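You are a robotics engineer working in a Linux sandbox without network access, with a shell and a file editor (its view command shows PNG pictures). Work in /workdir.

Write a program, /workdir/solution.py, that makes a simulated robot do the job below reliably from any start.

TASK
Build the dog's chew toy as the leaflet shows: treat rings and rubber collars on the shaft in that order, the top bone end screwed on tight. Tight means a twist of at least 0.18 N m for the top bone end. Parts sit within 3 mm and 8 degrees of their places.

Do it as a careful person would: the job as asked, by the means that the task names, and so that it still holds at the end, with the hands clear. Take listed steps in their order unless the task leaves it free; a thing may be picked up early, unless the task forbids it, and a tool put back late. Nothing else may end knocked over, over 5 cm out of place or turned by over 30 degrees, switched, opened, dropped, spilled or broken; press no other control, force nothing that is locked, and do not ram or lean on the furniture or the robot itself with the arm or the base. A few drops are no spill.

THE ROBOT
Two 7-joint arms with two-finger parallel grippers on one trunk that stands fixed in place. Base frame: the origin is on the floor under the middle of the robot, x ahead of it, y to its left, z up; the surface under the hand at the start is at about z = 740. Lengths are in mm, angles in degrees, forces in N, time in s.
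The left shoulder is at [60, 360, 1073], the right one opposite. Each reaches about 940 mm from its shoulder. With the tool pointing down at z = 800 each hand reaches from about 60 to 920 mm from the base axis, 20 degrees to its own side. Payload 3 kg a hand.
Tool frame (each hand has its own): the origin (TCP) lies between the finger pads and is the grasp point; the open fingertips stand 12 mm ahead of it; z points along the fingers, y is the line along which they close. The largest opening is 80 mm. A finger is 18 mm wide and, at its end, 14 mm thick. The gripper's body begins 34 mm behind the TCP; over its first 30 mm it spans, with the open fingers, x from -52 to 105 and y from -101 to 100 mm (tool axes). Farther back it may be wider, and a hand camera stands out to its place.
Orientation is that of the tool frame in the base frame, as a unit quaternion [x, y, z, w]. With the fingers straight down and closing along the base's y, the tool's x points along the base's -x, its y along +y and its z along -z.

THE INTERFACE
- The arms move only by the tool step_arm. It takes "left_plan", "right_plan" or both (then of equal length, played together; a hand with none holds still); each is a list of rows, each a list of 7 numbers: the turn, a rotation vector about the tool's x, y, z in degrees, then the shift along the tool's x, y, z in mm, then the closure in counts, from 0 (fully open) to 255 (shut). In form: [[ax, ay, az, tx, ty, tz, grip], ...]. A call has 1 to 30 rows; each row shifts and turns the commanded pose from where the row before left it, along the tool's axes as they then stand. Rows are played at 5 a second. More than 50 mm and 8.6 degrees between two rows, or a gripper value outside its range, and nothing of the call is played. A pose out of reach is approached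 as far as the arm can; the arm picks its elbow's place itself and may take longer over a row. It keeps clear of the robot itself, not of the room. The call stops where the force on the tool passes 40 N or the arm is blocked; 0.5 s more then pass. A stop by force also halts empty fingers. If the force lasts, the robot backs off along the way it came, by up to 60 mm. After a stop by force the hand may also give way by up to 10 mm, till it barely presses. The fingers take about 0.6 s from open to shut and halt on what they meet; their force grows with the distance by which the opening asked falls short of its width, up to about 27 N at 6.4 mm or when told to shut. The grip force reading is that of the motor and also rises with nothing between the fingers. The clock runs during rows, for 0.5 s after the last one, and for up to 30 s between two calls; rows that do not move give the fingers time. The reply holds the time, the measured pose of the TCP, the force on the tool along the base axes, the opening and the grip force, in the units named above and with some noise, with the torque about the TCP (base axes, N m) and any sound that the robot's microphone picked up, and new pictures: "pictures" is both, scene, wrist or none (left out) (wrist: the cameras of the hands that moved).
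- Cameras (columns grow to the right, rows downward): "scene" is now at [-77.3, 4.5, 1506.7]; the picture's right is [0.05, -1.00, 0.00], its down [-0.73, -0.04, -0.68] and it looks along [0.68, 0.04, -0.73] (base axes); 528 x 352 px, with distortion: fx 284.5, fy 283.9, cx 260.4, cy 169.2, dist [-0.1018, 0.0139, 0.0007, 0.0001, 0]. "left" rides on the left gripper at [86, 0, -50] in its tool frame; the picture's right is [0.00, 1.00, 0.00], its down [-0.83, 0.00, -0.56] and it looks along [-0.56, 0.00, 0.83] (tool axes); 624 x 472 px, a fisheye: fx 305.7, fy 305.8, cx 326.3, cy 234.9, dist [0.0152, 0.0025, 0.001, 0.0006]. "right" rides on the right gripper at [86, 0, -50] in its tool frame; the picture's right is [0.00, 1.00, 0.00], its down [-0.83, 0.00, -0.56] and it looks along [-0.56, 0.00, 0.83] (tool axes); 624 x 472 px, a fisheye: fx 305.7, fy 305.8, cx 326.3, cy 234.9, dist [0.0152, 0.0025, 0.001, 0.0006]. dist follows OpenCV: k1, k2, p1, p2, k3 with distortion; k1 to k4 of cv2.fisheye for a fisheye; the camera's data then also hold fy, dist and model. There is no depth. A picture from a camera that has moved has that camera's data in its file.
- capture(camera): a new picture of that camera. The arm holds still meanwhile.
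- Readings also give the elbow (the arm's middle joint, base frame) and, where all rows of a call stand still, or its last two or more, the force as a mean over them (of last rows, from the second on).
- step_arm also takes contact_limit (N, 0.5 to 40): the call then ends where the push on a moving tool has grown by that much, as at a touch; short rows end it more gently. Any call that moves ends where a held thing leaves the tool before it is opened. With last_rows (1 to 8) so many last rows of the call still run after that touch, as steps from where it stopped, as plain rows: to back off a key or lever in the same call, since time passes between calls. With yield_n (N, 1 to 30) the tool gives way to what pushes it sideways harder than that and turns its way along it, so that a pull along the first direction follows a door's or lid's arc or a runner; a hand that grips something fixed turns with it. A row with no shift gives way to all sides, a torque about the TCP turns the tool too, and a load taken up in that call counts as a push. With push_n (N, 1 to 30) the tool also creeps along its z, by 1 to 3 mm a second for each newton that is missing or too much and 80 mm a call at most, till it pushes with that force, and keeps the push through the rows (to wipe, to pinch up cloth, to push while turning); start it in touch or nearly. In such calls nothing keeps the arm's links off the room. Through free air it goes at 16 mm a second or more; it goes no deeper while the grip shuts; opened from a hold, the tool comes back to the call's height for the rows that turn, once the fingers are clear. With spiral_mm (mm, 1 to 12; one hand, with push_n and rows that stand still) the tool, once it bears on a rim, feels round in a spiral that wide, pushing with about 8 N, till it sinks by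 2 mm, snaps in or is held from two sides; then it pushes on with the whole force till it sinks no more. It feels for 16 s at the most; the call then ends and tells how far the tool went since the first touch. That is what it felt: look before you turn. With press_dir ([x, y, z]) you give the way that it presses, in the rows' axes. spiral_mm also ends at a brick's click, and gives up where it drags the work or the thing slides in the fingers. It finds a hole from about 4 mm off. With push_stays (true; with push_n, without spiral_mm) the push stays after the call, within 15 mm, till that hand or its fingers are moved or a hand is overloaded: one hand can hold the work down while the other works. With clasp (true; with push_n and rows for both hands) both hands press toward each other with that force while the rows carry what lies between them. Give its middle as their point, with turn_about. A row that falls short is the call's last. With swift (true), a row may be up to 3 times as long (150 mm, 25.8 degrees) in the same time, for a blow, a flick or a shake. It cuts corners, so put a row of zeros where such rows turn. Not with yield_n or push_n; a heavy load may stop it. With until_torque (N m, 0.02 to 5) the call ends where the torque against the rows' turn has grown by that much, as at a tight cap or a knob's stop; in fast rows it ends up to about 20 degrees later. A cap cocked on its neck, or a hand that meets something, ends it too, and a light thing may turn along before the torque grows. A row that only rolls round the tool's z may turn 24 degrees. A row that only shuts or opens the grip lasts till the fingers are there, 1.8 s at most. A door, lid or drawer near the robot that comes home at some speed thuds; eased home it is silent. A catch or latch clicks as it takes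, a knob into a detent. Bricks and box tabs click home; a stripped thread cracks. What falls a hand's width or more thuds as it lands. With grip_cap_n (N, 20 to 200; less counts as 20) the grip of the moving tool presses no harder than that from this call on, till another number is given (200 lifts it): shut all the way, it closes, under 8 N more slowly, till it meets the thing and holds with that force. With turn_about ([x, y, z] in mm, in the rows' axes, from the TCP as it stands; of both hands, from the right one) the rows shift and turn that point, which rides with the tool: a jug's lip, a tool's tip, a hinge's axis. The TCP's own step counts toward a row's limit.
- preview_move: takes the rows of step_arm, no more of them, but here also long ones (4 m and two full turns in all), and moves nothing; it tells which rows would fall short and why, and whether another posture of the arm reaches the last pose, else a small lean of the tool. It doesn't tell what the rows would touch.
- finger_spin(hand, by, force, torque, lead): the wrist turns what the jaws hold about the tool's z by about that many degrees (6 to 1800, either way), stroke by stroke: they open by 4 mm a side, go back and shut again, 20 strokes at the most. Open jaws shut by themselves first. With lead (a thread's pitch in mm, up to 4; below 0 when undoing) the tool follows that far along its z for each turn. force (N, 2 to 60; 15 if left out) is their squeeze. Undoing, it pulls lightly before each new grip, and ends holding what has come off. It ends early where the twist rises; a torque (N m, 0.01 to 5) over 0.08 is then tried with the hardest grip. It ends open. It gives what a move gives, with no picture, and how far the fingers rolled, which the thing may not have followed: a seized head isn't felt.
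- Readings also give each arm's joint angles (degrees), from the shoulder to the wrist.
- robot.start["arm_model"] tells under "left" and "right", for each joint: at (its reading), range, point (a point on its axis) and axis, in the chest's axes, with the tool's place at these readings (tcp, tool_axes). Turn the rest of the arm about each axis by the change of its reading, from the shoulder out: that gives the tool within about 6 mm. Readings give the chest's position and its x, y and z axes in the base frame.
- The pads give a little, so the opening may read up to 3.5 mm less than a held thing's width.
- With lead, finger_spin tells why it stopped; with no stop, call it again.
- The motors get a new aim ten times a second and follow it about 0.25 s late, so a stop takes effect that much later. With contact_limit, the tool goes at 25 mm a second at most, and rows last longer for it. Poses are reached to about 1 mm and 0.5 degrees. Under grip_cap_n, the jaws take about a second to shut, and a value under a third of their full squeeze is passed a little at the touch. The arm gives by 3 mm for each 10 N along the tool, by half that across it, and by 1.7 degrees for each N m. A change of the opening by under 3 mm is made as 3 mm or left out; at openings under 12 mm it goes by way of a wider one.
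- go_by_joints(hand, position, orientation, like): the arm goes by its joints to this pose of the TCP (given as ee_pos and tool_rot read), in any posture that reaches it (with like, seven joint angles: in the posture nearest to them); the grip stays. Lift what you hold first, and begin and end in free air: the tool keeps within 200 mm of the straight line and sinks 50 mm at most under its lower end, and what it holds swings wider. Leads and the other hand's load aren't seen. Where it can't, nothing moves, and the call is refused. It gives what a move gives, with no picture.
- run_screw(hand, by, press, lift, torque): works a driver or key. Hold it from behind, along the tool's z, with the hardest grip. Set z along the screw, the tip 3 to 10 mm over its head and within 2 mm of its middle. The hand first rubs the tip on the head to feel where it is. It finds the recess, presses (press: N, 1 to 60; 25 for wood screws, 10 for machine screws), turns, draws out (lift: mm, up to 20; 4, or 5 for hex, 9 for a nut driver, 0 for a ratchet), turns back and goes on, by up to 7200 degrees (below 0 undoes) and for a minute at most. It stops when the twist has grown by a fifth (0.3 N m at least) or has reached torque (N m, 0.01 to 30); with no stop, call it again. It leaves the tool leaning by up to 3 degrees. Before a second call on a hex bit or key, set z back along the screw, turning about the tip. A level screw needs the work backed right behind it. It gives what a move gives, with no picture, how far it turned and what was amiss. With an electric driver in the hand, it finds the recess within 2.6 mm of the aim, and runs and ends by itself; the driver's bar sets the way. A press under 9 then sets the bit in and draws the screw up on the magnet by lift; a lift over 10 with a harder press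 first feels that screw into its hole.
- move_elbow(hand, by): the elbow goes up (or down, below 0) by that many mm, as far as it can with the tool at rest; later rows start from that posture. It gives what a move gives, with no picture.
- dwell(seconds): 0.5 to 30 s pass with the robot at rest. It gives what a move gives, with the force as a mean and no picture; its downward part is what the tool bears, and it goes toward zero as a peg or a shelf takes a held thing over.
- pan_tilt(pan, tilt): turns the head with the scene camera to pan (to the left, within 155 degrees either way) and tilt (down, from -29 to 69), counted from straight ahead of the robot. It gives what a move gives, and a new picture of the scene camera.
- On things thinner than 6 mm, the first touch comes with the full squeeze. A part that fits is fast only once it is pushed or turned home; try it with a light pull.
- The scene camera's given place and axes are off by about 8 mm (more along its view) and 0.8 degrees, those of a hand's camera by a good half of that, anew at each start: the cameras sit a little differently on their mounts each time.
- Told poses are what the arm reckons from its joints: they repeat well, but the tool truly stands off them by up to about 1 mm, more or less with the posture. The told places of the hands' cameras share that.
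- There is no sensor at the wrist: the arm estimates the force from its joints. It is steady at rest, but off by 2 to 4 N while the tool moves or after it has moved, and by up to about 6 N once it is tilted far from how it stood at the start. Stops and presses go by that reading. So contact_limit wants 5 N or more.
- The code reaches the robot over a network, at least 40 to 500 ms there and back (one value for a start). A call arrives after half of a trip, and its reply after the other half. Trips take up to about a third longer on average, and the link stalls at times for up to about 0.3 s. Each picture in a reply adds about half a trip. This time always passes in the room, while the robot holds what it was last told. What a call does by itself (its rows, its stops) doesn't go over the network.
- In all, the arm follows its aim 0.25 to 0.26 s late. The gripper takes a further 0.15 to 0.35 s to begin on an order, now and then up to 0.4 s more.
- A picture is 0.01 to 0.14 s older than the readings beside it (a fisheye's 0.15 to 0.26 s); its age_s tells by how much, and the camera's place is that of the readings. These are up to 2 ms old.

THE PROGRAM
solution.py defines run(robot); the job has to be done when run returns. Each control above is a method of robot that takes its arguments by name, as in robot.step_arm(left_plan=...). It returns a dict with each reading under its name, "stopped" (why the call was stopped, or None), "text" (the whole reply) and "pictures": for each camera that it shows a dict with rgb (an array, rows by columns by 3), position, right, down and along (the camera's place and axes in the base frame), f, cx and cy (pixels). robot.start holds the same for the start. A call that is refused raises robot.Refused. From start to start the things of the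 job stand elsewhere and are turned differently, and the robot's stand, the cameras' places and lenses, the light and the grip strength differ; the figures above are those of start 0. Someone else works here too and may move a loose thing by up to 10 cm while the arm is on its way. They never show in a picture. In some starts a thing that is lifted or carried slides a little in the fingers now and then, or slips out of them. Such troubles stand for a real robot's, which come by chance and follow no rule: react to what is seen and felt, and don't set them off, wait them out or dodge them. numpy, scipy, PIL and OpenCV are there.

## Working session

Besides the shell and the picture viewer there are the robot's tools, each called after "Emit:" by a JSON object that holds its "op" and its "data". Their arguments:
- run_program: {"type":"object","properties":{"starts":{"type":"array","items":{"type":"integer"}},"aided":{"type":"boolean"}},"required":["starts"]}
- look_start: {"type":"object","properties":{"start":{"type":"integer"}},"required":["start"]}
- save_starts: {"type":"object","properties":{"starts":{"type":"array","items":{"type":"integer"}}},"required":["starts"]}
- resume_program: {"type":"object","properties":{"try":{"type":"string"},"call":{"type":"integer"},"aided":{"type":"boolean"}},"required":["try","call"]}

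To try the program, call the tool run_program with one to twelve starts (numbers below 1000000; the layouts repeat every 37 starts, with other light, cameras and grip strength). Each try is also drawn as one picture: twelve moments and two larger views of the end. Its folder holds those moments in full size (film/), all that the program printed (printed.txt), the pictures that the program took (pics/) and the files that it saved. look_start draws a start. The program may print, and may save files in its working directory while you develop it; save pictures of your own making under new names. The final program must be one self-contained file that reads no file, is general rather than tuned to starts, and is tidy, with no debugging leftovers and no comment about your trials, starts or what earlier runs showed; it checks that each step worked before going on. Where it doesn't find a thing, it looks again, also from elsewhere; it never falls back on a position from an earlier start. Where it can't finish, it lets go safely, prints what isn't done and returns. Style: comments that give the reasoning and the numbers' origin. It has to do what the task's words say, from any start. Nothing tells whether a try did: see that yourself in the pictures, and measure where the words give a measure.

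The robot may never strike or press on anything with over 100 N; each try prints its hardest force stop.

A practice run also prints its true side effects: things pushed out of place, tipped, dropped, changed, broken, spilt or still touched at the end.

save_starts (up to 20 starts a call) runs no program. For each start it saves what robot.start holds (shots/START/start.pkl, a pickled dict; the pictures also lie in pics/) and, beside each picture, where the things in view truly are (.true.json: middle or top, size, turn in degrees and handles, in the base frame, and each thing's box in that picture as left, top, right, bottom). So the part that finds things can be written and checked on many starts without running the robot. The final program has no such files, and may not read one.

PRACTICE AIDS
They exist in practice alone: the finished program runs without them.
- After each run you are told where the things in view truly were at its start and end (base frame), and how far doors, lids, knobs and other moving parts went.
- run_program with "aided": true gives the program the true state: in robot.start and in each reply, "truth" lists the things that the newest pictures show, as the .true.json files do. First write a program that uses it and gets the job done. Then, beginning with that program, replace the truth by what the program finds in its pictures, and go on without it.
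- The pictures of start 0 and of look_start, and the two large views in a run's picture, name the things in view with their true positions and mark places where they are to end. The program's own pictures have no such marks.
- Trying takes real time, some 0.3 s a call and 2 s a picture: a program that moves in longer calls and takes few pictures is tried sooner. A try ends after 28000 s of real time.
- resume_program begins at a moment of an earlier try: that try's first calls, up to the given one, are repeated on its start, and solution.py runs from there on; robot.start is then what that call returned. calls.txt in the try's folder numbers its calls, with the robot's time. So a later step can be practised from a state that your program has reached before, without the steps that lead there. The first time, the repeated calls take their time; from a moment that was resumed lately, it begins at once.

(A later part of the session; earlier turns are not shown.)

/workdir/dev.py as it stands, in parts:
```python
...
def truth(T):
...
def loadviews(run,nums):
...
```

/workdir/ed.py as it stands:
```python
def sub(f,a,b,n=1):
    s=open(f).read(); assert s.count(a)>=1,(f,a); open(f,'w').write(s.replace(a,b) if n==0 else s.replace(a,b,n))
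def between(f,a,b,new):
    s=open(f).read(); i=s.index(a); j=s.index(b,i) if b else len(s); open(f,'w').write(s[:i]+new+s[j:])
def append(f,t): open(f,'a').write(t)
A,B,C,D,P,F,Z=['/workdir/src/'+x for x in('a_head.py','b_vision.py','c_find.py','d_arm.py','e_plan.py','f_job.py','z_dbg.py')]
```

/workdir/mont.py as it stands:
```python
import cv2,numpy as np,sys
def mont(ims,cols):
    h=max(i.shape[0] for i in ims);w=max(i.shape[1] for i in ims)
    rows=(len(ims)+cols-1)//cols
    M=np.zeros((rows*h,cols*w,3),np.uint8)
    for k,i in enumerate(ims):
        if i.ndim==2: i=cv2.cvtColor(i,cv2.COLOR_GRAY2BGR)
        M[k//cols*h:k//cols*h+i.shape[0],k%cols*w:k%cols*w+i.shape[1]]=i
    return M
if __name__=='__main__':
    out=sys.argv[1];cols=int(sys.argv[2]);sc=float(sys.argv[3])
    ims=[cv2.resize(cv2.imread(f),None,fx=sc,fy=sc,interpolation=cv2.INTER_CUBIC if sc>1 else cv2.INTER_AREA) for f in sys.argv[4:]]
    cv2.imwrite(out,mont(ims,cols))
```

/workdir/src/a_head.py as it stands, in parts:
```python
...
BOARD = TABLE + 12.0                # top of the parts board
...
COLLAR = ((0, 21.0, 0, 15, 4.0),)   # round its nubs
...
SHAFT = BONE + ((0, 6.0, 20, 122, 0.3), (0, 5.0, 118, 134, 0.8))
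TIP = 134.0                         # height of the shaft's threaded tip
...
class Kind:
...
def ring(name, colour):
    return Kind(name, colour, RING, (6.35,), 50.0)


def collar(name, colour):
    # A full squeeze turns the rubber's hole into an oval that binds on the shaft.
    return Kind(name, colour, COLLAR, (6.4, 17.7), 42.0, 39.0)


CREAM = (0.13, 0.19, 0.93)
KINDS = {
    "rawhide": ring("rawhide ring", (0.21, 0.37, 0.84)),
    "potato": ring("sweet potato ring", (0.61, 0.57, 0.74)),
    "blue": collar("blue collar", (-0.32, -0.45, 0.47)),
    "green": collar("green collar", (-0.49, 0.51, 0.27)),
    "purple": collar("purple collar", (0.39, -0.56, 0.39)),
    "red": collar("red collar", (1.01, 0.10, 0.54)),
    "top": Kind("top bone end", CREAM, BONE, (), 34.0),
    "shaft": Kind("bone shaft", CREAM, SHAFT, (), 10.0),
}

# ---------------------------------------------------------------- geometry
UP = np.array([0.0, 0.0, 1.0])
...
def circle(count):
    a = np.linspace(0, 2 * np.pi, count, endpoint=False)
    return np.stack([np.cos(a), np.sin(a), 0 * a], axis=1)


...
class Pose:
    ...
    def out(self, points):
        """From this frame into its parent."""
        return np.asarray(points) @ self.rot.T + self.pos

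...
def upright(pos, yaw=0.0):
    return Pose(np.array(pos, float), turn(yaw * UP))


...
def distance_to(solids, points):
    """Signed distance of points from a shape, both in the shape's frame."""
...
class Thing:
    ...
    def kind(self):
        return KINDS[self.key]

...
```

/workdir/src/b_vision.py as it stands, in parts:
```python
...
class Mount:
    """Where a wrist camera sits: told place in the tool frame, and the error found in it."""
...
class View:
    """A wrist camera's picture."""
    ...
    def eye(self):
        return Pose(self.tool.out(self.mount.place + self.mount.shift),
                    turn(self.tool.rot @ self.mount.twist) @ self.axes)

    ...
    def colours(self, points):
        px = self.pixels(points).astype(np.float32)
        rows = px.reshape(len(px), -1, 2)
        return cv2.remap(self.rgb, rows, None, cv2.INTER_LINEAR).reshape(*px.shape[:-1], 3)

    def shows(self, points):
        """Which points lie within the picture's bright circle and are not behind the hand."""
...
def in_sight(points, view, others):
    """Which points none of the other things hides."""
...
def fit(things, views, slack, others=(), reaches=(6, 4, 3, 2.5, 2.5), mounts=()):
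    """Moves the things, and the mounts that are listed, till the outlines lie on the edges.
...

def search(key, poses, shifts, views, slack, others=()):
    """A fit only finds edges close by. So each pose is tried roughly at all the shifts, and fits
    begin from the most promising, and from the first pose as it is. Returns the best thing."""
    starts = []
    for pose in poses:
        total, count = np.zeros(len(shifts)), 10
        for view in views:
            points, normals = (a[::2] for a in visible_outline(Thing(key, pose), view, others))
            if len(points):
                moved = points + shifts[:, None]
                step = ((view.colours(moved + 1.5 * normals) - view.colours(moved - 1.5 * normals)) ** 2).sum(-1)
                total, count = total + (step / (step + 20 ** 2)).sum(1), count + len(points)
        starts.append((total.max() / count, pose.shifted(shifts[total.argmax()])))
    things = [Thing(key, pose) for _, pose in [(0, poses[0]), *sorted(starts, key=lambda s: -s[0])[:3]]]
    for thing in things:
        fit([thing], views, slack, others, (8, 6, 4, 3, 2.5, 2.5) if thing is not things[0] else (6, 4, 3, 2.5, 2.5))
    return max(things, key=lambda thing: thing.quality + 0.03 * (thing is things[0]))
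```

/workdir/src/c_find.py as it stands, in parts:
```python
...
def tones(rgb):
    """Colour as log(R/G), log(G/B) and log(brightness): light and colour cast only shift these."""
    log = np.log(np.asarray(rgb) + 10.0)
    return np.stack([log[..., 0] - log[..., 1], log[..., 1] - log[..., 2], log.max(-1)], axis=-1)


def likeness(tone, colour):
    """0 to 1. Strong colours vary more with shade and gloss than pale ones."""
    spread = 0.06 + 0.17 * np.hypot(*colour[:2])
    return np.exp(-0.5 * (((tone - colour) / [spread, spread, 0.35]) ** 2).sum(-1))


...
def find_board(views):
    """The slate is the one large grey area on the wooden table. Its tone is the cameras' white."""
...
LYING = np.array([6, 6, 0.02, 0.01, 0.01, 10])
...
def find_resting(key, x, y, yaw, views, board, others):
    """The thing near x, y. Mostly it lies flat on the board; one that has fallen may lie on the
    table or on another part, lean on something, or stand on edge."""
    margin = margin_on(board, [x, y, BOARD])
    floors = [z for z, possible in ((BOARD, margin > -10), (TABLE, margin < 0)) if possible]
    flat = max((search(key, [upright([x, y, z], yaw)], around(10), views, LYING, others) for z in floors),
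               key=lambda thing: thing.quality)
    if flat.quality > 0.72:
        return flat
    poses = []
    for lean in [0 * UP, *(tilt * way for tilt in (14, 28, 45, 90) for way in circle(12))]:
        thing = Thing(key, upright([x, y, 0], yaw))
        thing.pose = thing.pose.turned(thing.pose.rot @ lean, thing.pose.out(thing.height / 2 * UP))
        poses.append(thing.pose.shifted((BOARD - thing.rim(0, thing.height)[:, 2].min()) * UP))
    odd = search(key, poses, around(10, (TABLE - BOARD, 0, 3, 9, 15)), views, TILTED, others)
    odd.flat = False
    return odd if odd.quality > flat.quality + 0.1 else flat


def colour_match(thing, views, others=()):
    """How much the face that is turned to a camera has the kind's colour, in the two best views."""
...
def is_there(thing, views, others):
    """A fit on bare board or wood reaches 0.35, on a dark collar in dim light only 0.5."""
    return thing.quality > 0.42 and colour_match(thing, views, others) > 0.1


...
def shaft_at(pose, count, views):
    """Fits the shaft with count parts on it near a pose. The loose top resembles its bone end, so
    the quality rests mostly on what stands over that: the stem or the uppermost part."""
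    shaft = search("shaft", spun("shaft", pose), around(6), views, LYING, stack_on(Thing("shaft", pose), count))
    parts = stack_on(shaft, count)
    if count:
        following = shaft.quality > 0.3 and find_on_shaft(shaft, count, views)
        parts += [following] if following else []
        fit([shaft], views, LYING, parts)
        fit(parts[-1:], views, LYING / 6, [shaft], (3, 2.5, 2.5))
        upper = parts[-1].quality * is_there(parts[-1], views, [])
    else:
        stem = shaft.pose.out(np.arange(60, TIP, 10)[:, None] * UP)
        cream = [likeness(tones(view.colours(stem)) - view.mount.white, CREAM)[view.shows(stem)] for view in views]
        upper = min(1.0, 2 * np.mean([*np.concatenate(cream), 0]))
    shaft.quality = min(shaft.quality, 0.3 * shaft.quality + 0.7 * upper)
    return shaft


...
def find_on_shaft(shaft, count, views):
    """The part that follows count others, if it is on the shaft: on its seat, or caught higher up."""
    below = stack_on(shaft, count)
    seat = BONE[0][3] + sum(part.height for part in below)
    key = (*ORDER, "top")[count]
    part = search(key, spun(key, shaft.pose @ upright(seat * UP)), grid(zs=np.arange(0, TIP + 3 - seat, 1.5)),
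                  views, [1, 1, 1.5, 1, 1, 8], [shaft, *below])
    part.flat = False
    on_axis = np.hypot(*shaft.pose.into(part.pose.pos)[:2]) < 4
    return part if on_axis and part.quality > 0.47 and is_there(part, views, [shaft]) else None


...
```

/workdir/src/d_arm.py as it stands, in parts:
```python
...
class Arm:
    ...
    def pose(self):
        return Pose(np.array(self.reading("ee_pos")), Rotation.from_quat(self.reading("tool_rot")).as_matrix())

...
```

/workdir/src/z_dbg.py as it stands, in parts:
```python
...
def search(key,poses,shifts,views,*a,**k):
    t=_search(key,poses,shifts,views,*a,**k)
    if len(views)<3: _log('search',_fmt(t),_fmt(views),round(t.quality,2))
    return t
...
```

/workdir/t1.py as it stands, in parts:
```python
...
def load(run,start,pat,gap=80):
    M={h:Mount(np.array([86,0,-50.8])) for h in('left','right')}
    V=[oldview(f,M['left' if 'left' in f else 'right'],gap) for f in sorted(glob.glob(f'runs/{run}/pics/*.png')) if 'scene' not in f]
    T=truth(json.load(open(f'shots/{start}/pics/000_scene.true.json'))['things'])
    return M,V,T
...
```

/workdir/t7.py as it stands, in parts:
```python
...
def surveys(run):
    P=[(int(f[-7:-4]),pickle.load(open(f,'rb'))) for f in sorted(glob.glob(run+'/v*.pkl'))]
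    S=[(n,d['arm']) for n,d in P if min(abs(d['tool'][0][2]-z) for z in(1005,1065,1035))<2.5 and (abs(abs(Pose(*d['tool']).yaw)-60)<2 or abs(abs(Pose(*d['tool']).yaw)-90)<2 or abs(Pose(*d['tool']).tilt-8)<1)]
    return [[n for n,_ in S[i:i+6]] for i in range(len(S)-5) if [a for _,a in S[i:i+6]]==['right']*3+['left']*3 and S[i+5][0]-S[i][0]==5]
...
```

```bash
cd /workdir; cat dev.py; ls runs; ls runs/021* | head; du -sh runs; df -h . | tail -1; cat col.py | head -40
```

```text
import glob,json,cv2,numpy as np,sys
def src(): return ''.join(open(f).read() for f in sorted(glob.glob('/workdir/src/[a-y]_*.py')))
exec(compile(src(),'src','exec'),globals())
from mont import mont
np.set_printoptions(precision=2,suppress=True,linewidth=200)
NAMES={'bone shaft':'shaft','top bone end':'top','rawhide ring':'rawhide','sweet potato ring':'potato',**{c+' rubber collar':c for c in('blue','green','purple','red')}}
a_=np.radians(34.2); MA=np.array([[0,1,0],[-np.cos(a_),0,-np.sin(a_)],[-np.sin(a_),0,np.cos(a_)]]).T
def oldview(f,mount,gap=80):
    d=json.load(open(f[:-4]+'.json')); d['rgb']=cv2.imread(f)[...,::-1].copy()
    R=np.array([d['right'],d['down'],d['along']]).T@MA.T
    v=View(d,Pose(np.array(d['position'])-R@mount.place,R),gap,mount); v.file=f; return v
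def truth(T):
    out=[]
    for t in T:
        if t['name'] in NAMES:
            c=np.array(t['centre'],float); h=t['size'][2]
            R=turn([0,-t['tilt'],0])@turn([0,0,t['yaw']])
            p=c-R[:,2]*h/2
            if not t['tilt'] and abs(p[2]-752)<1.1: p[2]=752
            out.append(Thing(NAMES[t['name']],Pose(p,R)))
    return out
def draw(v,things,others=(),s=3,crop=None,size=None):
    im=cv2.resize(np.clip(v.rgb[...,::-1]*1.2,0,255).astype(np.uint8),None,fx=s,fy=s,interpolation=cv2.INTER_CUBIC); A=[]
    for t in things:
        P,N=visible_outline(t,v,others or things)
        px=(v.pixels(P)+.5)*s-.5; A.append(px)
        for p in px: cv2.circle(im,(int(p[0]*16),int(p[1]*16)),14,(255,255,0),-1,cv2.LINE_AA,4)
    if crop:
        A=np.concatenate(A)
        if not len(A): return np.zeros((size,size,3),np.uint8)
        c=(A.min(0)+A.max(0))/2; r=np.ptp(A,axis=0).max()/2+crop*s
        im=cv2.getRectSubPix(im,(int(2*r),int(2*r)),tuple(c))
        if size: im=cv2.resize(im,(size,size),interpolation=cv2.INTER_AREA)
    return im

import pickle
def loadviews(run,nums):
    mounts={}; out=[]
    for n in nums:
        d=pickle.load(open(f'{run}/v{n:03d}.pkl','rb')); pic=d['pic']; pic['rgb']=cv2.imread(f'{run}/v{n:03d}.png')[...,::-1].copy()
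        if d['arm'] not in mounts:
            late=[pickle.load(open(f,'rb')) for f in sorted(glob.glob(run+'/v*.pkl'))]
            m=Mount(None); vars(m).update([l for l in late if l['arm']==d['arm']][-1]['mount']); mounts[d['arm']]=m
        v=View(pic,Pose(*d['tool']),d['gap'],mounts[d['arm']]); v.truth=d['truth']; v.n=n; out.append(v)
    return out
002_start1
004_start0
005_start0
006_start0
007_start0
008_start0
009_start0
010_start0
011_start0
012_start0
013_start0
014_start0
015_start6
016_start0
017_start0
018_start1
018_start2
018_start3
018_start4
019_start10
019_start11
019_start12
019_start13
019_start4
019_start5
019_start6
019_start7
019_start8
019_start9
020_start10
020_start11
020_start14
020_start15
020_start16
020_start3
020_start4
020_start8
021_start17
021_start18
021_start19
021_start20
021_start21
021_start22
runs/021_start17:
calls.txt
film
film.png
log.txt
pics
printed.txt
solution.py
v001.pkl
v001.png
2.2G	runs
/dev/vda        252G  3.6G   78G   5% /
import numpy as np,json,cv2
from cam0 import *
D={}
for n in range(37):
  for h in('left','right'):
    d=load(f'shots/{n}/pics/000_{h}.png'); T=json.load(open(f'shots/{n}/pics/000_{h}.true.json'))['things']
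    def samp(P):
        px=proj(d,P)
        if px[:,0].min()<20 or px[:,0].max()>604 or px[:,1].min()<3 or px[:,1].max()>310: return None
        return np.median(d['rgb'][px[:,1].round().astype(int),px[:,0].round().astype(int)],0)
    a=np.linspace(0,6.28,24); U=np.c_[np.cos(a),np.sin(a),0*a]
    B=[t for t in T if 'board' in t['name']]
    if not B: continue
    g=np.stack(np.meshgrid(np.arange(-130,131,20),np.arange(-280,281,20),[6]),-1).reshape(-1,3)+B[0]['centre']
    px=proj(d,g); k=(px[:,0]>60)&(px[:,0]<560)&(px[:,1]>2)&(px[:,1]<310)
    if k.sum()<20: continue
    bc=samp(g[k]); D.setdefault('board',[]).append((bc,bc,n))
    w=samp(np.array([[B[0]['centre'][0]-185,d['position'][1]+y,740] for y in range(-100,100,10)]))
    if w is not None: D.setdefault('wood',[]).append((w,bc,n))
    for t in T:
        if 'chew' in t['name']: continue
        c=np.array(t['centre']); c[2]=t['foot_top_z'][1]
        if t['tilt']: continue
        if 'bone' in t['name']:
            c[2]=778; y=np.radians(t['yaw']); u=np.array([np.cos(y),np.sin(y),0]); P=np.r_[c+26*u+6*U,c-26*u+6*U]
        else: P=c+14*U
        s=samp(P)
        if s is not None: D.setdefault('bone' if 'bone' in t['name'] else t['name'],[]).append((s,bc,n))
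np.set_printoptions(precision=2,suppress=True,linewidth=200)
for k,v in D.items():
    s=np.array([a for a,b,n in v]); b=np.array([b for a,b,n in v])
    def f(s): L=np.log(s+10); return np.c_[L[:,0]-L[:,1],L[:,1]-L[:,2],np.log(s.max(1)+10)]
    print(f'{k:22s}',len(v),np.median(s,0),'raw',np.percentile(f(s),[1,50,99],axis=0).T.ravel(),'rel',np.percentile(f(s)-f(b),[1,50,99],axis=0).T.ravel())
```

```bash
cd /workdir; cat > a_.py <<'EOF'
from dev import *
import pickle
D={}
for run in sorted(glob.glob('runs/018*')+glob.glob('runs/019*')+glob.glob('runs/020*')+glob.glob('runs/021*')):
    fs=sorted(glob.glob(run+'/v*.pkl')); P=[pickle.load(open(f,'rb')) for f in fs]
    M={}
    for d in P:
        m=Mount(None); vars(m).update(d['mount']); M[d['arm']]=m
    for f,d in list(zip(fs,P))[::2]:
        if not d['truth'] or M[d['arm']].white is None: continue
        pic=d['pic']; pic['rgb']=cv2.imread(f[:-4]+'.png')[...,::-1].copy()
        v=View(pic,Pose(*d['tool']),d['gap'],M[d['arm']])
        T=truth([t for t in d['truth'] if not t.get('tilt')])
        for t in T:
            radius,height=(13,t.height) if t.kind.circles else (32,26)
            spots=radius*circle(16)+height*UP; spots=spots[distance_to(t.kind.solids,spots)<0.3]
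            face=t.pose.out(spots)
            ok=v.shows(face)&in_sight(face,v,[o for o in T if o is not t])
            if ok.sum()>=(10 if t.kind.circles else 4):
                tone=np.median(tones(v.colours(face[ok])),axis=0)-v.mount.white
                D.setdefault(t.key,[]).append([*tone,np.linalg.norm(t.pose.pos-v.eye.pos),int(run.split('start')[1])])
pickle.dump(D,open('v/col.pkl','wb'))
for k,a in D.items():
    a=np.array(a)
    for name,m in(('near',a[:,3]<190),('far',a[:,3]>=190)):
        b=a[m]; print(f'{k:8s}{name:5s}',len(b),*[np.percentile(b[:,i],[0.5,5,50,95,99.5]) for i in range(3)])
EOF
python3 a_.py
```

```text
shaft   near  15 [0.12 0.12 0.13 0.15 0.15] [0.17 0.18 0.19 0.2  0.21] [0.57 0.62 0.82 1.04 1.07]
shaft   far   609 [0.11 0.12 0.13 0.16 0.17] [0.14 0.17 0.19 0.21 0.22] [0.45 0.56 0.86 1.07 1.22]
rawhide near  123 [-0.13  0.15  0.21  0.23  0.23] [-0.14  0.2   0.37  0.41  0.46] [0.08 0.37 0.69 0.93 1.04]
rawhide far   849 [0.12 0.17 0.21 0.23 0.23] [0.12 0.27 0.38 0.4  0.41] [0.44 0.66 0.87 1.05 1.27]
potato  near  121 [0.17 0.39 0.63 0.69 0.75] [0.05 0.18 0.66 0.85 0.92] [0.07 0.23 0.61 1.   1.11]
potato  far   707 [0.   0.35 0.62 0.66 0.68] [0.14 0.21 0.61 0.79 0.9 ] [-0.11  0.52  0.75  0.95  1.08]
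red     near  57 [0.42 0.7  1.16 1.35 1.38] [0.   0.04 0.13 0.15 0.16] [-0.06  0.18  0.51  0.72  0.79]
red     far   636 [-0.45  0.16  1.07  1.25  1.35] [0.03 0.06 0.12 0.34 0.81] [0.3  0.4  0.63 0.79 1.07]
top     near  232 [0.09 0.11 0.13 0.14 0.15] [0.1  0.16 0.18 0.2  0.2 ] [0.49 0.56 0.78 1.03 1.12]
top     far   454 [0.02 0.1  0.13 0.15 0.55] [-0.14  0.15  0.19  0.2   0.5 ] [0.42 0.73 0.94 1.15 1.21]
purple  near  62 [0.15 0.24 0.45 0.54 0.55] [-0.76 -0.74 -0.65 -0.34  0.21] [-0.54  0.    0.32  0.52  0.66]
purple  far   364 [0.11 0.26 0.41 0.54 0.61] [-0.83 -0.74 -0.61 -0.34  0.16] [-0.3   0.22  0.45  0.6   0.74]
blue    near  50 [-0.57 -0.55 -0.38 -0.08 -0.04] [-0.55 -0.52 -0.48 -0.24 -0.22] [-0.88  0.21  0.4   0.62  0.65]
blue    far   175 [-0.57 -0.49 -0.42 -0.22 -0.05] [-0.54 -0.51 -0.48 -0.39 -0.28] [0.19 0.32 0.57 0.74 0.81]
green   near  55 [-0.73 -0.72 -0.58 -0.19 -0.09] [0.13 0.26 0.6  0.72 0.77] [-0.97 -0.08  0.21  0.55  0.62]
green   far   311 [-0.75 -0.64 -0.53 -0.26  0.04] [0.2  0.36 0.56 0.69 0.78] [0.   0.15 0.36 0.57 0.66]
```

```bash
cd /workdir; grep -hE "^ +(rawhide|potato|blue|green|purple|red|top)@" runs/021*/log.txt | grep -vE " t0\.0 q" | sort -u | awk '{$1=$1};1' | head -70; grep -n "inspect\|twist 3\|past snug" runs/021_start17/log.txt | head; cat runs/021_start17/printed.txt
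```

```text
blue@[458.1 182.2 749.4] y0.0 t3.5 q0.75 err[3.7 2.1 9.9]
blue@[495.7 250.8 744.5] y0.1 t1.5 q0.76 err[ 4.8 -1. 5. ]
blue@[510.8 95.4 741.7] y0.0 t1.2 q0.85 err[1. 1.4 2.2]
blue@[512.9 96.4 747. ] y-0.0 t0.5 q0.86 err[2.9 2.5 7.5]
blue@[519.3 225.3 752.2] y0.8 t34.2 q0.69 err[-0.9 0.2 1.4] truetilt32
blue@[520.4 225.5 751.6] y0.8 t34.1 q0.71 err[0.2 0.4 0.8] truetilt32
blue@[597.9 206.4 755.8] y-0.2 t11.5 q0.76 err[-0.9 -0.1 -0.8] truetilt167
blue@[598. 206.5 755.6] y0.1 t12.8 q0.77 err[-0.7 -0.1 -1.1] truetilt167
blue@[598.1 206.1 756.1] y0.1 t12.4 q0.77 err[-0.6 -0.5 -0.6] truetilt167
blue@[598.3 205.4 754.5] y0.2 t11.9 q0.69 err[-0.7 -1.1 -2.1] truetilt167
blue@[598.5 206.1 755.7] y-0.2 t11.4 q0.82 err[-0.4 -0.4 -0.9] truetilt167
blue@[598.5 206.5 755.9] y0.2 t12.3 q0.80 err[-0.4 -0.1 -0.8] truetilt167
blue@[598.6 205.6 755.5] y0.1 t11.3 q0.80 err[-0.3 -0.9 -1.2] truetilt167
blue@[598.6 206.4 755.8] y0.2 t12.2 q0.78 err[-0.3 -0.2 -0.8] truetilt167
blue@[598.7 206.3 756.4] y0.0 t12.0 q0.77 err[-0.1 -0.2 -0.3] truetilt167
blue@[598.8 205.9 755.5] y-0.2 t11.3 q0.81 err[-0.1 -0.6 -1.1] truetilt167
blue@[598.9 206.2 755.4] y-0.2 t11.3 q0.81 err[ 0. -0.2 -1.2] truetilt167
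blue@[633.1 184.1 757. ] y4.3 t47.6 q0.47 err[ -4.9 9.7 -11. ] truetilt90
blue@[633.2 184. 756.9] y4.7 t47.3 q0.48 err[ -4.8 9.6 -11. ] truetilt90
blue@[636.6 176.4 772.7] y0.2 t89.5 q0.61 err[-2.4 -0.1 -0.2] truetilt90
blue@[637.1 161.7 772.9] y-179.8 t89.6 q0.63 err[-2. 0.2 -0.1] truetilt90
blue@[637.2 161.4 772.8] y177.8 t89.7 q0.63 err[-1.8 -0.1 -0.3] truetilt90
blue@[637.3 161.5 773.1] y179.4 t89.5 q0.69 err[-1.6 0. 0. ] truetilt90
blue@[637.3 176.5 772.7] y-0.6 t89.4 q0.60 err[-1.8 0. -0.3] truetilt90
blue@[637.6 160.9 772.7] y-177.7 t89.3 q0.64 err[-1.5 -0.6 -0.4] truetilt90
blue@[637.9 161.8 773.5] y1.5 t89.4 q0.64 err[-1. 0.3 0.6] truetilt90
blue@[640.6 183. 789.7] y-177.6 t88.6 q0.46 err[ 1.8 6.5 16.5] truetilt90
green@[ 517. -134.4 744.9] y-0.1 t0.6 q0.84 err[0. 1.5 5.4]
green@[ 715.4 -189.2 763.5] y8.2 t37.9 q0.73 err[ 0.1 -1.2 -1.6] truetilt40
green@[ 715.6 -189.2 763. ] y8.3 t38.0 q0.73 err[ 0.3 -1.2 -2.1] truetilt40
green@[ 715.9 -189.1 763. ] y-5.4 t37.6 q0.72 err[ 0.5 -1.2 -2.1] truetilt40
green@[ 715.9 -189.3 763.4] y-6.0 t38.2 q0.72 err[ 0.5 -1.3 -1.7] truetilt40
green@[ 716. -188.6 763.6] y8.8 t37.7 q0.71 err[ 0.7 -0.6 -1.5] truetilt39
green@[ 716.3 -188.8 762.3] y-5.3 t37.8 q0.69 err[ 0.9 -0.9 -2.8] truetilt39
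green@[ 716.3 -189.1 763.3] y-17.7 t38.4 q0.73 err[ 0.7 -1.2 -1.8] truetilt40
green@[ 716.5 -188.8 763.9] y-5.2 t38.6 q0.69 err[ 0.9 -0.9 -1.3] truetilt39
green@[ 716.6 -188.8 763.8] y-21.8 t40.0 q0.71 err[ 0.8 -0.9 -1.4] truetilt39
green@[ 716.7 -188.9 763.3] y-5.6 t38.1 q0.83 err[ 1.2 -1. -1.8] truetilt40
green@[ 716.8 -189.1 763.1] y-5.5 t38.2 q0.68 err[ 1.3 -1.2 -2. ] truetilt40
green@[ 717. -188.7 763.4] y-4.2 t38.8 q0.80 err[ 1.4 -0.8 -1.8] truetilt40
green@[ 717. -189. 763.9] y-4.7 t38.9 q0.80 err[ 1.4 -1.1 -1.3] truetilt39
green@[ 717.1 -188.1 763.2] y-5.3 t37.8 q0.83 err[ 1.6 -0.3 -1.8] truetilt39
green@[ 717.5 -187.7 762.4] y-17.9 t38.4 q0.62 err[ 1.9 0.2 -2.7] truetilt40
green@[ 717.5 -188.7 763.5] y-4.5 t39.8 q0.80 err[ 1.8 -0.8 -1.7] truetilt40
green@[ 725.1 -198.4 765.4] y0.0 t0.8 q0.69 err[ 0.2 -1.4 -1.1]
green@[ 725.2 -198.4 765.3] y-0.5 t0.7 q0.72 err[ 0.1 -1.4 -1.2]
green@[ 726.4 -198. 765.1] y0.2 t1.5 q0.70 err[ 1.2 -1. -1.4]
green@[467.1 -81.5 744.8] y1.2 t2.7 q0.82 err[ 1.1 -2.2 5.3]
green@[651.1 -3.8 784.9] y8.2 t89.2 q0.44 err[12.5 5.3 10.8] truetilt110
green@[651.1 -6. 782. ] y4.6 t87.5 q0.43 err[12.6 2.6 8.4] truetilt110
green@[655.5 4.7 764.9] y-1.8 t54.8 q0.53 err[15.6 12.4 -4.8] truetilt110
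green@[656.1 1.2 766.6] y0.3 t53.5 q0.43 err[16. 7.7 -2.9] truetilt110
potato@[ 631.1 -269.6 756. ] y0.0 t0.7 q0.82 err[-0.9 0.4 4.5]
potato@[297.1 29.8 764.7] y2.8 t35.8 q0.49 err[-407.4 59.4 -37.6]
potato@[308.9 3.6 783.5] y4.1 t37.9 q0.43 err[-253.5 -131.6 32.1] truetilt26
potato@[309.6 3.2 776.3] y-1.3 t23.2 q0.44 err[-395.4 31.7 -25.6]
potato@[309.8 27.1 777.2] y-2.2 t39.2 q0.49 err[-253.9 -108.6 25.7] truetilt26
potato@[312.4 -13.8 790.6] y35.4 t88.6 q0.50 err[-395.3 10.6 -15.5]
potato@[313.1 104.8 754.3] y3.8 t45.6 q0.61 err[-252.2 -33.5 2.5] truetilt26
potato@[313.8 103.5 754.9] y3.6 t47.5 q0.56 err[-251.5 -34.8 3. ] truetilt26
potato@[314. 102.9 755. ] y3.3 t47.1 q0.56 err[-251.2 -35.3 3. ] truetilt26
potato@[314.6 48.9 759.1] y-2.6 t46.1 q0.53 err[-392.6 76.2 -43.8]
potato@[316.7 59.9 755.2] y-10.4 t42.3 q0.68 err[-248.3 -78.4 3.5] truetilt26
potato@[325.4 36.1 758.1] y7.7 t46.4 q0.49 err[-239.8 -102.5 6.2] truetilt26
potato@[330.4 -86.6 754.6] y6.5 t41.4 q0.74 err[-234.6 -224.4 3. ] truetilt26
potato@[332.7 273.7 772.2] y5.5 t45.4 q0.62 err[-374.5 300.3 -30.7]
potato@[340.1 93.1 773.9] y1.1 t40.8 q0.67 err[-224.9 -45. 22.3] truetilt26
potato@[341.3 94.1 774.8] y1.8 t41.0 q0.66 err[-365.6 121. -27.8]
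potato@[342.8 38.1 764.5] y5.0 t35.8 q0.55 err[-363.8 64.6 -37.9]
potato@[345.2 102.8 767.8] y1.1 t37.4 q0.65 err[-219.5 -35.3 16.3] truetilt26
870: 939.9 c497    right.twist 3
872: 941.0 c498    right.twist 3
874: 942.1 c499    right.twist 3
876: 943.2 c500    right.twist 3
878: 944.3 c501    right.twist 3
880: 945.4 c502    right.twist 3
882: 946.5 c503    right.twist 3
884: 947.6 c504    right.twist 3
886: 948.7 c505    right.twist 3
888: 949.8 c506    right.twist 3
the rawhide ring is on the shaft
the blue collar is on the shaft
the sweet potato ring is on the shaft
the green collar is on the shaft
the sweet potato ring is on the shaft
the purple collar is on the shaft
the rawhide ring is on the shaft
the red collar is on the shaft
the top has gone 37 degrees past snug, under 0.61 N m
done: the chew toy is built and its top is tight
```

```bash
cd /workdir; sed -n 815,935p runs/021_start17/log.txt | grep -v "search\|travel" | cut -c1-230; cat shots/0/pics/000_scene.true.json | head -c 1500
```

```text
 878.7 c467      see_toy right
 878.7 c468        confirm top@[686.3 -70.8 875.2] y-25.4 t0.1 v73 [8] slack=[6]
 878.7 c468          -> 1.83 top@[687.9 -71.4 874.9] y-25.7 t0.4 err[ 1.  -1.4  0.9] yaw0.3 
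 878.7 c468        base_under_top v73 752.00
 878.7 c468          -> shaft@[687.2 -71.2 752. ] y65.2 t0.0  
 878.7 c468        ->  shaft@[687.2 -71.2 752. ] y65.2 t0.0 err[ 0.2 -1.2 -0. ] yaw0.2 top top@[687.9 -71.4 874.9] y-25.7 t0.4 err[ 1.  -1.4  0.9] yaw0.3 rel 89 
 878.7 c468      take right top@[687.9 -71.4 874.9] y154.3 t0.0 grip(c0 gap48.0 [ 0.   0.  18.5] y-0.0 t0.0)
 878.7 c468        right.feel_to [687.9 -71.4 903.4] y154.3 t0.0 limit=7
 882.3 c469          -> False [687.6 -70.8 903.1] y154.1 t0.2 F[-1.0, -0.1, 1.6] M[0.04, -0.11, 0.14] gap60.2 gf0.1 q7 -117.8 w84 
 882.3 c469        right.sink_to [687.9 -71.4 893.4] y154.3 t0.0
 886.7 c473          ->  [687.9 -71.8 893.8] y154.6 t0.2 F[-1.1, 0.3, 1.8] M[0.02, -0.24, 0.1] gap60.2 gf0.0 q7 -118.1 w85 
 886.7 c473        right.set_fingers 0.00
 888.8 c474          ->  [688.  -71.7 893.8] y154.6 t0.2 F[-0.8, 0.4, 1.9] M[0.0, -0.23, 0.09] gap33.2 gf40.9 q7 -118.1 w85 
 888.8 c474        ->  [688.  -71.7 893.8] y154.6 t0.2 F[-0.8, 0.4, 1.9] M[0.0, -0.23, 0.09] gap33.2 gf40.9 q7 -118.1 w85 
 888.8 c474      -> right  
 888.8 c474    right.twist 130 push_n=6
 893.2 c475      ->  [688.6 -71.8 893. ] y24.4 t0.5 F[0.3, -0.3, 4.9] M[-0.12, -0.15, -0.01] gap33.2 gf41.6 q7 2.0 w-45 
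 893.2 c475    right.set_fingers 50.00
 895.7 c476      ->  [688.6 -71.6 893. ] y24.2 t0.6 F[-0.3, 0.0, 1.5] M[-0.05, -0.09, -0.09] gap50.4 gf0.0 q7 2.3 w-45 
 895.7 c476    grip_top right
 903.6 c479      see_toy right
 903.6 c480        confirm top@[688.9 -71.7 874.1] y24.4 t0.3 v74 [8] slack=[6]
 903.6 c480          -> 2.86 top@[690.9 -70.6 874.3] y25.7 t0.3 err[ 0.9 -0.5  0.3] yaw-0.3 
 903.6 c480        base_under_top v74 752.00
 903.6 c480          -> shaft@[690.4 -68.2 752. ] y-7.8 t0.0  
 903.6 c480        ->  shaft@[690.4 -68.2 752. ] y-7.8 t0.0 err[ 0.4  1.8 -0. ] yaw-4.8 top top@[690.9 -70.6 874.3] y25.7 t0.3 err[ 0.9 -0.5  0.3] yaw-0.3 rel 34 
 903.6 c480      take right top@[690.9 -70.6 874.3] y-154.3 t0.0 grip(c0 gap48.0 [ 0.   0.  18.5] y-0.0 t0.0)
 903.6 c480        right.feel_to [690.9 -70.6 902.8] y-154.3 t0.0 limit=7
 907.0 c481          -> False [691.  -70.4 902.7] y-154.5 t0.2 F[-0.8, -0.5, 3.4] M[-0.01, -0.16, -0.03] gap60.2 gf0.0 q7 -166.2 w136 
 907.0 c481        right.sink_to [690.9 -70.6 892.8] y-154.3 t0.0
 911.4 c485          ->  [691.3 -70.4 892.3] y-154.5 t0.5 F[-0.7, 0.6, 1.5] M[-0.16, -0.19, 0.03] gap60.2 gf0.0 q7 -166.1 w136 
 911.4 c485        right.set_fingers 0.00
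 913.5 c486          ->  [691.2 -70.6 892.4] y-154.5 t0.5 F[-0.9, 0.4, 1.5] M[-0.17, -0.18, 0.02] gap33.2 gf41.1 q7 -166.2 w136 
 913.5 c486        ->  [691.2 -70.6 892.4] y-154.5 t0.5 F[-0.9, 0.4, 1.5] M[-0.17, -0.18, 0.02] gap33.2 gf41.1 q7 -166.2 w136 
 913.5 c486      -> right  
 913.5 c486  tighten
 913.5 c486    carry_toy right [671.2   0.  752. ] y-90.0 t0.0
 932.7 c494    check_hold right v76
 932.7 c494      confirm_hold right v76
 932.7 c494        ->  [ 0.   0.3 18. ] y-0.5 t0.1 err[-0.1 -1.4  0.8] yaw0.1 
 932.7 c494    left.pinch_lobe [668.7  28.5 826.1] y-84.7 t60.5
 935.0 c495      left.feel_to [668.7  28.5 826.1] y-84.7 t60.5 step=5 limit=7
 937.8 c496        -> False [669.   28.1 825.7] y-84.8 t60.8 F[1.0, 1.8, 0.1] M[-0.13, 0.24, -0.2] gap61.9 gf0.1 q7 -140.3 w-11 
 937.8 c496      left.set_fingers 0
 939.9 c497        ->  [669.   28.1 825.7] y-84.4 t60.9 F[0.8, 2.0, 0.0] M[-0.1, 0.19, -0.26] gap39.5 gf40.6 q7 -140.6 w-11 
 939.9 c497      ->  [669.   28.1 825.7] y-84.4 t60.9 F[0.8, 2.0, 0.0] M[-0.1, 0.19, -0.26] gap39.5 gf40.6 q7 -140.6 w-11 
 939.9 c497    right.twist 3
 941.0 c498      ->  [671.3  -0.2 952.8] y120.7 t0.6 F[0.0, 0.2, -1.1] M[-0.17, -0.13, -0.01] gap33.2 gf41.1 q7 -82.9 w45 
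 941.0 c498    right.twist 3
 942.1 c499      ->  [671.3  -0.2 952.7] y117.3 t0.5 F[-0.9, 0.4, -1.8] M[-0.19, -0.26, -0.02] gap33.2 gf40.7 q7 -79.8 w42 
 942.1 c499    right.twist 3
 943.2 c500      ->  [671.2  -0.3 952.7] y114.5 t0.5 F[0.1, 1.0, -0.3] M[-0.23, -0.14, -0.02] gap33.2 gf40.8 q7 -77.2 w39 
 943.2 c500    right.twist 3
 944.3 c501      ->  [671.2  -0.4 952.7] y111.6 t0.6 F[-0.1, 0.4, -2.2] M[-0.2, -0.05, 0.01] gap33.2 gf40.4 q7 -74.5 w36 
 944.3 c501    right.twist 3
 945.4 c502      ->  [671.2  -0.4 952.6] y108.3 t0.6 F[0.0, 0.2, -1.7] M[-0.2, -0.02, 0.15] gap33.2 gf40.8 q7 -71.4 w33 
 945.4 c502    right.twist 3
 946.5 c503      ->  [671.   -0.2 952.6] y105.4 t0.5 F[0.5, -0.5, -1.6] M[-0.1, 0.2, 0.13] gap33.2 gf40.6 q7 -68.6 w30 
 946.5 c503    right.twist 3
 947.6 c504      ->  [670.8  -0.2 952.7] y102.5 t0.5 F[-0.1, 0.4, -1.4] M[-0.14, -0.14, 0.26] gap33.2 gf41.0 q7 -65.8 w27 
 947.6 c504    right.twist 3
 948.7 c505      ->  [670.8  -0.3 952.6] y99.5 t0.5 F[-1.0, 1.3, 0.3] M[-0.26, -0.12, 0.46] gap33.2 gf40.6 q7 -63.0 w24 
 948.7 c505    right.twist 3
 949.8 c506      ->  [671.2  -0.2 952.6] y96.6 t0.5 F[-3.5, -0.1, -0.5] M[-0.02, -0.22, 0.53] gap33.2 gf41.1 q7 -60.4 w21 
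 949.8 c506    right.twist 3
 950.9 c507      ->  [670.9  -0.1 952.7] y93.6 t0.5 F[-1.2, 0.9, 0.7] M[-0.14, -0.16, 0.45] gap33.2 gf40.7 q7 -57.7 w18 
 950.9 c507    right.twist 3
 952.0 c508      ->  [671.2  -0.3 952.8] y90.5 t0.5 F[-2.6, 0.4, -0.9] M[-0.2, -0.09, 0.34] gap33.2 gf40.2 q7 -54.7 w15 
 952.0 c508    right.twist 3
 953.1 c509      ->  [671.   -0.6 952.9] y87.2 t0.4 F[0.2, 0.3, -2.5] M[-0.26, -0.06, 0.3] gap32.9 gf39.5 q7 -51.7 w12 
 953.1 c509    right.twist 3
 954.2 c510      ->  [671.2  -0.1 952.9] y84.6 t0.4 F[-1.6, 0.0, -1.7] M[-0.31, -0.12, 0.41] gap32.9 gf39.1 q7 -49.1 w9 
 954.2 c510    right.twist 3
 955.3 c511      ->  [670.9   0.2 953.1] y82.0 t0.3 F[-2.0, 1.1, -1.7] M[-0.38, 0.02, 0.48] gap32.9 gf39.5 q7 -46.4 w6 
 955.3 c511    right.twist 3
 956.4 c512      ->  [670.7   0.2 953. ] y78.9 t0.3 F[-3.0, 1.9, -1.1] M[-0.21, 0.04, 0.6] gap32.5 gf37.5 q7 -43.5 w3 
 956.4 c512    right.twist 3
 957.5 c513      ->  [671.    0.7 953.1] y76.0 t0.5 F[-3.0, 1.3, -2.1] M[-0.29, -0.07, 0.69] gap32.5 gf38.1 q7 -40.9 w0 
 957.5 c513    left.withdraw
 957.5 c513      left.set_fingers 62
 959.6 c514        ->  [668.4  28.5 825.5] y-84.4 t60.7 F[0.5, 1.3, -0.4] M[-0.08, 0.25, -0.14] gap62.3 gf0.2 q7 -140.5 w-11 
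 961.3 c515      ->  [661.   89.3 859.9] y-84.4 t60.7 F[1.1, 0.6, -1.2] M[-0.12, 0.12, -0.31] gap62.3 gf0.1 q7 -139.8 w-15 
 961.3 c515    put_back right
 969.4 c518      carry_toy right [680.7 -64.8 752. ] y-94.9 t0.0
 972.8 c520      stand_toy right 874.00
 972.8 c521        confirm_hold right v77
 972.8 c521          ->  [ 0.7  0.1 18.3] y-14.0 t0.8 err[-0.3 -1.1  1.3] yaw-0.4 truetilt1 
 972.8 c521        right.set_down 874.00
 972.8 c521          right.feel_to [681.2 -64.4 896.3] y70.6 t0.2
 974.9 c522            -> False [681.4 -64.9 896. ] y70.5 t0.2 F[-1.2, -0.5, -0.9] M[0.01, -0.22, 0.14] gap32.5 gf37.8 q7 -40.4 w0 
 974.9 c522          right.feel_to [681.2 -64.4 890.8] y70.6 t0.2 step=1.20 limit=5
 974.9 c523            STOP stopped in row 6 (right hand): the force on the tool changed by as much as was asked; the commanded pose now lies on the row's line, as far along as the tool got
 976.9 c523            -> True [681.6 -64.8 893.3] y70.5 t0.2 F[-1.1, -0.8, -0.1] M[0.04, -0.07, 0.18] gap32.5 gf37.5 q7 -40.3 w0 
 976.9 c523          right.set_fingers 50.00
 978.8 c524            ->  [681.6 -64.9 893.3] y70.6 t0.3 F[-0.6, -1.3, 2.4] M[0.1, -0.04, 0.17] gap50.4 gf0.0 q7 -40.4 w0 
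 980.3 c525          ->  [682.  -64.8 938.3] y70.5 t0.3 F[-0.1, 0.7, 3.1] M[-0.14, -0.07, -0.07] gap50.4 gf0.1 q7 -40.8 w0 
 980.3 c525      see_toy right
 980.3 c526        confirm top@[681.2 -65.4 874. ] y84.5 t0.0 v78 [8] slack=[6]
 980.3 c526          -> 1.84 top@[680.1 -66.8 874.4] y84.5 t0.3 err[-0.9 -0.8  0.4] yaw-0.5 
 980.3 c526        base_under_top v78 752.00
 980.3 c526          -> shaft@[680.3 -66.4 752. ] y-91.9 t0.0  
 980.3 c526        ->  shaft@[680.3 -66.4 752. ] y-91.9 t0.0 err[-0.7 -0.4  0. ] yaw-0.9 top top@[680.1 -66.8 874.4] y84.5 t0.3 err[-0.9 -0.8  0.4] yaw-0.5 rel -4 
 980.3 c526  inspect
 980.3 c526  leave
 980.3 c526    stand_back
 986.6 c528    stand_back
{"time_s": 0.0, "things": [{"name": "bone shaft", "centre": [635.0, 45.0, 819.0], "size": [92.0, 40.0, 134.0], "yaw": -91.0, "tilt": 0, "foot_top_z": [752.0, 886.0], "box": [251, 135, 276, 166]}, {"name": "rawhide ring", "centre": [734.0, -166.0, 756.0], "size": [50.0, 50.0, 9.0], "yaw": -116.0, "tilt": 0, "foot_top_z": [752.0, 761.0], "box": [312, 141, 326, 151]}, {"name": "blue rubber collar", "centre": [546.0, 86.0, 759.0], "size": [42.0, 42.0, 15.0], "yaw": -93.0, "tilt": 0, "foot_top_z": [752.0, 767.0], "box": [244, 174, 256, 185]}, {"name": "sweet potato ring", "centre": [729.0, 211.0, 756.0], "size": [50.0, 50.0, 9.0], "yaw": 5.0, "tilt": 0, "foot_top_z": [752.0, 761.0], "box": [216, 138, 229, 148]}, {"name": "green rubber collar", "centre": [558.0, -237.0, 759.0], "size": [42.0, 42.0, 15.0], "yaw": -133.0, "tilt": 0, "foot_top_z": [752.0, 767.0], "box": [337, 176, 349, 186]}, {"name": "sweet potato ring", "centre": [548.0, -33.0, 756.0], "size": [50.0, 50.0, 9.0], "yaw": 124.0, "tilt": 0, "foot_top_z": [752.0, 761.0], "box": [277, 175, 291, 187]}, {"name": "purple rubber collar", "centre":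 [586.0, 190.0, 759.0], "size": [42.0, 42.0, 15.0], "yaw": 94.0, "tilt": 0, "foot_top_z": [752.0, 767.0], "box": [216, 164, 228, 175]}, {"name": "rawhide ring", "centre": [642.0, -149.0, 756.0], "size": [50.0, 50.0, 9.0], "yaw": 96.0, "tilt": 0, "foot_top_z": [752.0, 761.0], "box": [309, 158, 323, 169]}, {"name": "red rubber collar", "centre": [721.0, -64.0, 759.0], "size": [42.0, 42
```

View /workdir/runs/021_start22/v001.png

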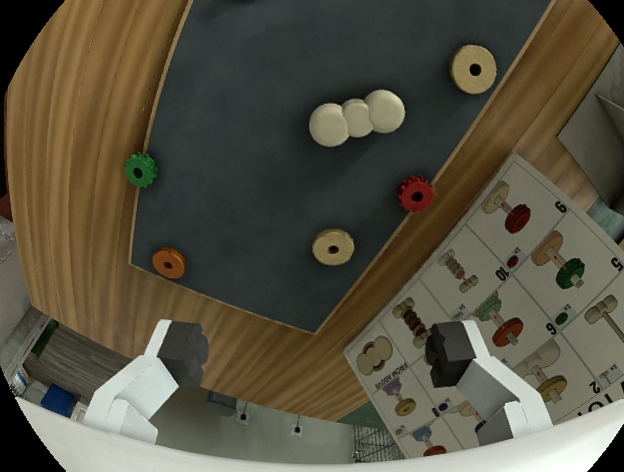

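```bash
cd /workdir; cp -r src old/src3; cat > a_.py <<'EOF'
from ed import *
sub(A,'''    "rawhide": ring("rawhide ring", (0.21, 0.37, 0.84)),
    "potato": ring("sweet potato ring", (0.61, 0.57, 0.74)),
    "blue": collar("blue collar", (-0.32, -0.45, 0.47)),
    "green": collar("green collar", (-0.49, 0.51, 0.27)),
    "purple": collar("purple collar", (0.39, -0.56, 0.39)),
    "red": collar("red collar", (1.01, 0.10, 0.54)),
''','''    "rawhide": ring("rawhide ring", (0.21, 0.37, 0.84)),
    "potato": ring("sweet potato ring", (0.62, 0.62, 0.72)),
    "blue": collar("blue collar", (-0.40, -0.47, 0.50)),
    "green": collar("green collar", (-0.54, 0.56, 0.30)),
    "purple": collar("purple collar", (0.42, -0.60, 0.40)),
    "red": collar("red collar", (1.08, 0.12, 0.58)),
''')
sub(A,'''    "shaft": Kind("bone shaft", CREAM, SHAFT, (), 10.0),
''','''    "shaft": Kind("bone shaft", CREAM, SHAFT, (), 10.0),
    "stem": Kind("shaft's stem", CREAM, SHAFT[3:], (), 10.0),
''')
sub(B,'''def search(key, poses, shifts, views, slack, others=()):
    """A fit only finds edges close by. So each pose is tried roughly at all the shifts, and fits
    begin from the most promising, and from the first pose as it is. Returns the best thing."""''','''def search(key, poses, shifts, views, slack, others=(), favour=0.03):
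    """A fit only finds edges close by. So each pose is tried roughly at all the shifts, and fits
    begin from the most promising, and from the first pose as it is: the expected one, which has
    the favour added to its quality. Returns the best thing."""''')
sub(B,"thing.quality + 0.03 * (thing is things[0])","thing.quality + favour * (thing is things[0])")
sub(C,"views, [1, 1, 1.5, 1, 1, 8], [shaft, *below])","views, [1, 1, 1.5, 1, 1, 8], [shaft, *below], favour=0.15)")
sub(C,'''    if flat.quality > 0.72:
        return flat
''','''    if flat.quality > 0.72 or margin < -120:        # so far from the board it has nothing to lean on
        return flat
''')
sub(C,'''    """A fit on bare board or wood reaches 0.35, on a dark collar in dim light only 0.5."""
    return thing.quality > 0.42 and colour_match(thing, views, others) > 0.1
''','''    """A fit on bare board or wood reaches 0.35, on a dark collar in dim light only 0.5. A collar's
    colour is like nothing else, so a rough match will do for it."""
    rough = thing.kind.solids is COLLAR
    return (thing.quality > (0.35 if rough and not thing.flat else 0.42)
            and colour_match(thing, views, others) > (0.02 if rough else 0.1))
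''')
sub(C,'''        stem = shaft.pose.out(np.arange(60, TIP, 10)[:, None] * UP)
        cream = [likeness(tones(view.colours(stem)) - view.mount.white, CREAM)[view.shows(stem)] for view in views]
        upper = min(1.0, 2 * np.mean([*np.concatenate(cream), 0]))
''','''        stem = Thing("stem", shaft.pose)
        fit([stem], views, LYING / 6, [Thing("top", shaft.pose)], (3, 2.5, 2.5))
        upper = stem.quality
''')
EOF
python3 a_.py; cat > a_.py <<'EOF'
from t7 import *
for run in sorted(glob.glob('runs/018*')+glob.glob('runs/019*')+glob.glob('runs/020*')+glob.glob('runs/021*')):
    S=surveys(run); V=loadviews(run,S[0]); board=find_board(V)
    T={t['name']:t for v in V for t in v.truth}
    out=[]
    for name in('bone shaft','top bone end'):
        t=T[name]; pose=upright([*t['centre'][:2],BOARD],t['yaw'])
        s=shaft_at(pose,0,V); stem=Thing('stem',s.pose); fit([stem],V,LYING/6,[Thing('top',s.pose)],(3,2.5,2.5))
        out.append(f'{name} q{s.quality:.2f} stem{stem.quality:.2f}')
    print(run,*out,flush=True)
EOF
python3 a_.py
```

```text
runs/018_start1 bone shaft q0.83 stem0.81 top bone end q0.27 stem0.14
runs/018_start2 bone shaft q0.87 stem0.84 top bone end q0.26 stem0.13
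runs/018_start3 bone shaft q0.86 stem0.83 top bone end q0.28 stem0.15
runs/018_start4 bone shaft q0.87 stem0.86 top bone end q0.25 stem0.11
runs/019_start10 bone shaft q0.81 stem0.78 top bone end q0.31 stem0.20
runs/019_start11 bone shaft q0.90 stem0.89 top bone end q0.30 stem0.17
runs/019_start12 bone shaft q0.84 stem0.83 top bone end q0.31 stem0.19
runs/019_start13 bone shaft q0.86 stem0.85 top bone end q0.33 stem0.19
runs/019_start4 bone shaft q0.87 stem0.85 top bone end q0.25 stem0.11
runs/019_start5 bone shaft q0.89 stem0.87 top bone end q0.30 stem0.18
runs/019_start6 bone shaft q0.83 stem0.82 top bone end q0.24 stem0.08
runs/019_start7 bone shaft q0.86 stem0.83 top bone end q0.28 stem0.16
runs/019_start8 bone shaft q0.88 stem0.88 top bone end q0.21 stem0.09
runs/019_start9 bone shaft q0.84 stem0.80 top bone end q0.24 stem0.11
runs/020_start10 bone shaft q0.82 stem0.79 top bone end q0.31 stem0.20
runs/020_start11 bone shaft q0.90 stem0.88 top bone end q0.30 stem0.18
runs/020_start14 bone shaft q0.89 stem0.87 top bone end q0.28 stem0.14
runs/020_start15 bone shaft q0.86 stem0.84 top bone end q0.35 stem0.22
runs/020_start16 bone shaft q0.81 stem0.77 top bone end q0.30 stem0.19
runs/020_start3 bone shaft q0.86 stem0.83 top bone end q0.27 stem0.13
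runs/020_start4 bone shaft q0.85 stem0.83 top bone end q0.24 stem0.11
runs/020_start8 bone shaft q0.88 stem0.88 top bone end q0.22 stem0.10
runs/021_start17 bone shaft q0.91 stem0.90 top bone end q0.26 stem0.13
runs/021_start18 bone shaft q0.89 stem0.87 top bone end q0.24 stem0.11
runs/021_start19 bone shaft q0.90 stem0.89 top bone end q0.25 stem0.14
runs/021_start20 bone shaft q0.80 stem0.79 top bone end q0.28 stem0.13
runs/021_start21 bone shaft q0.88 stem0.85 top bone end q0.28 stem0.14
runs/021_start22 bone shaft q0.86 stem0.85 top bone end q0.23 stem0.09
```

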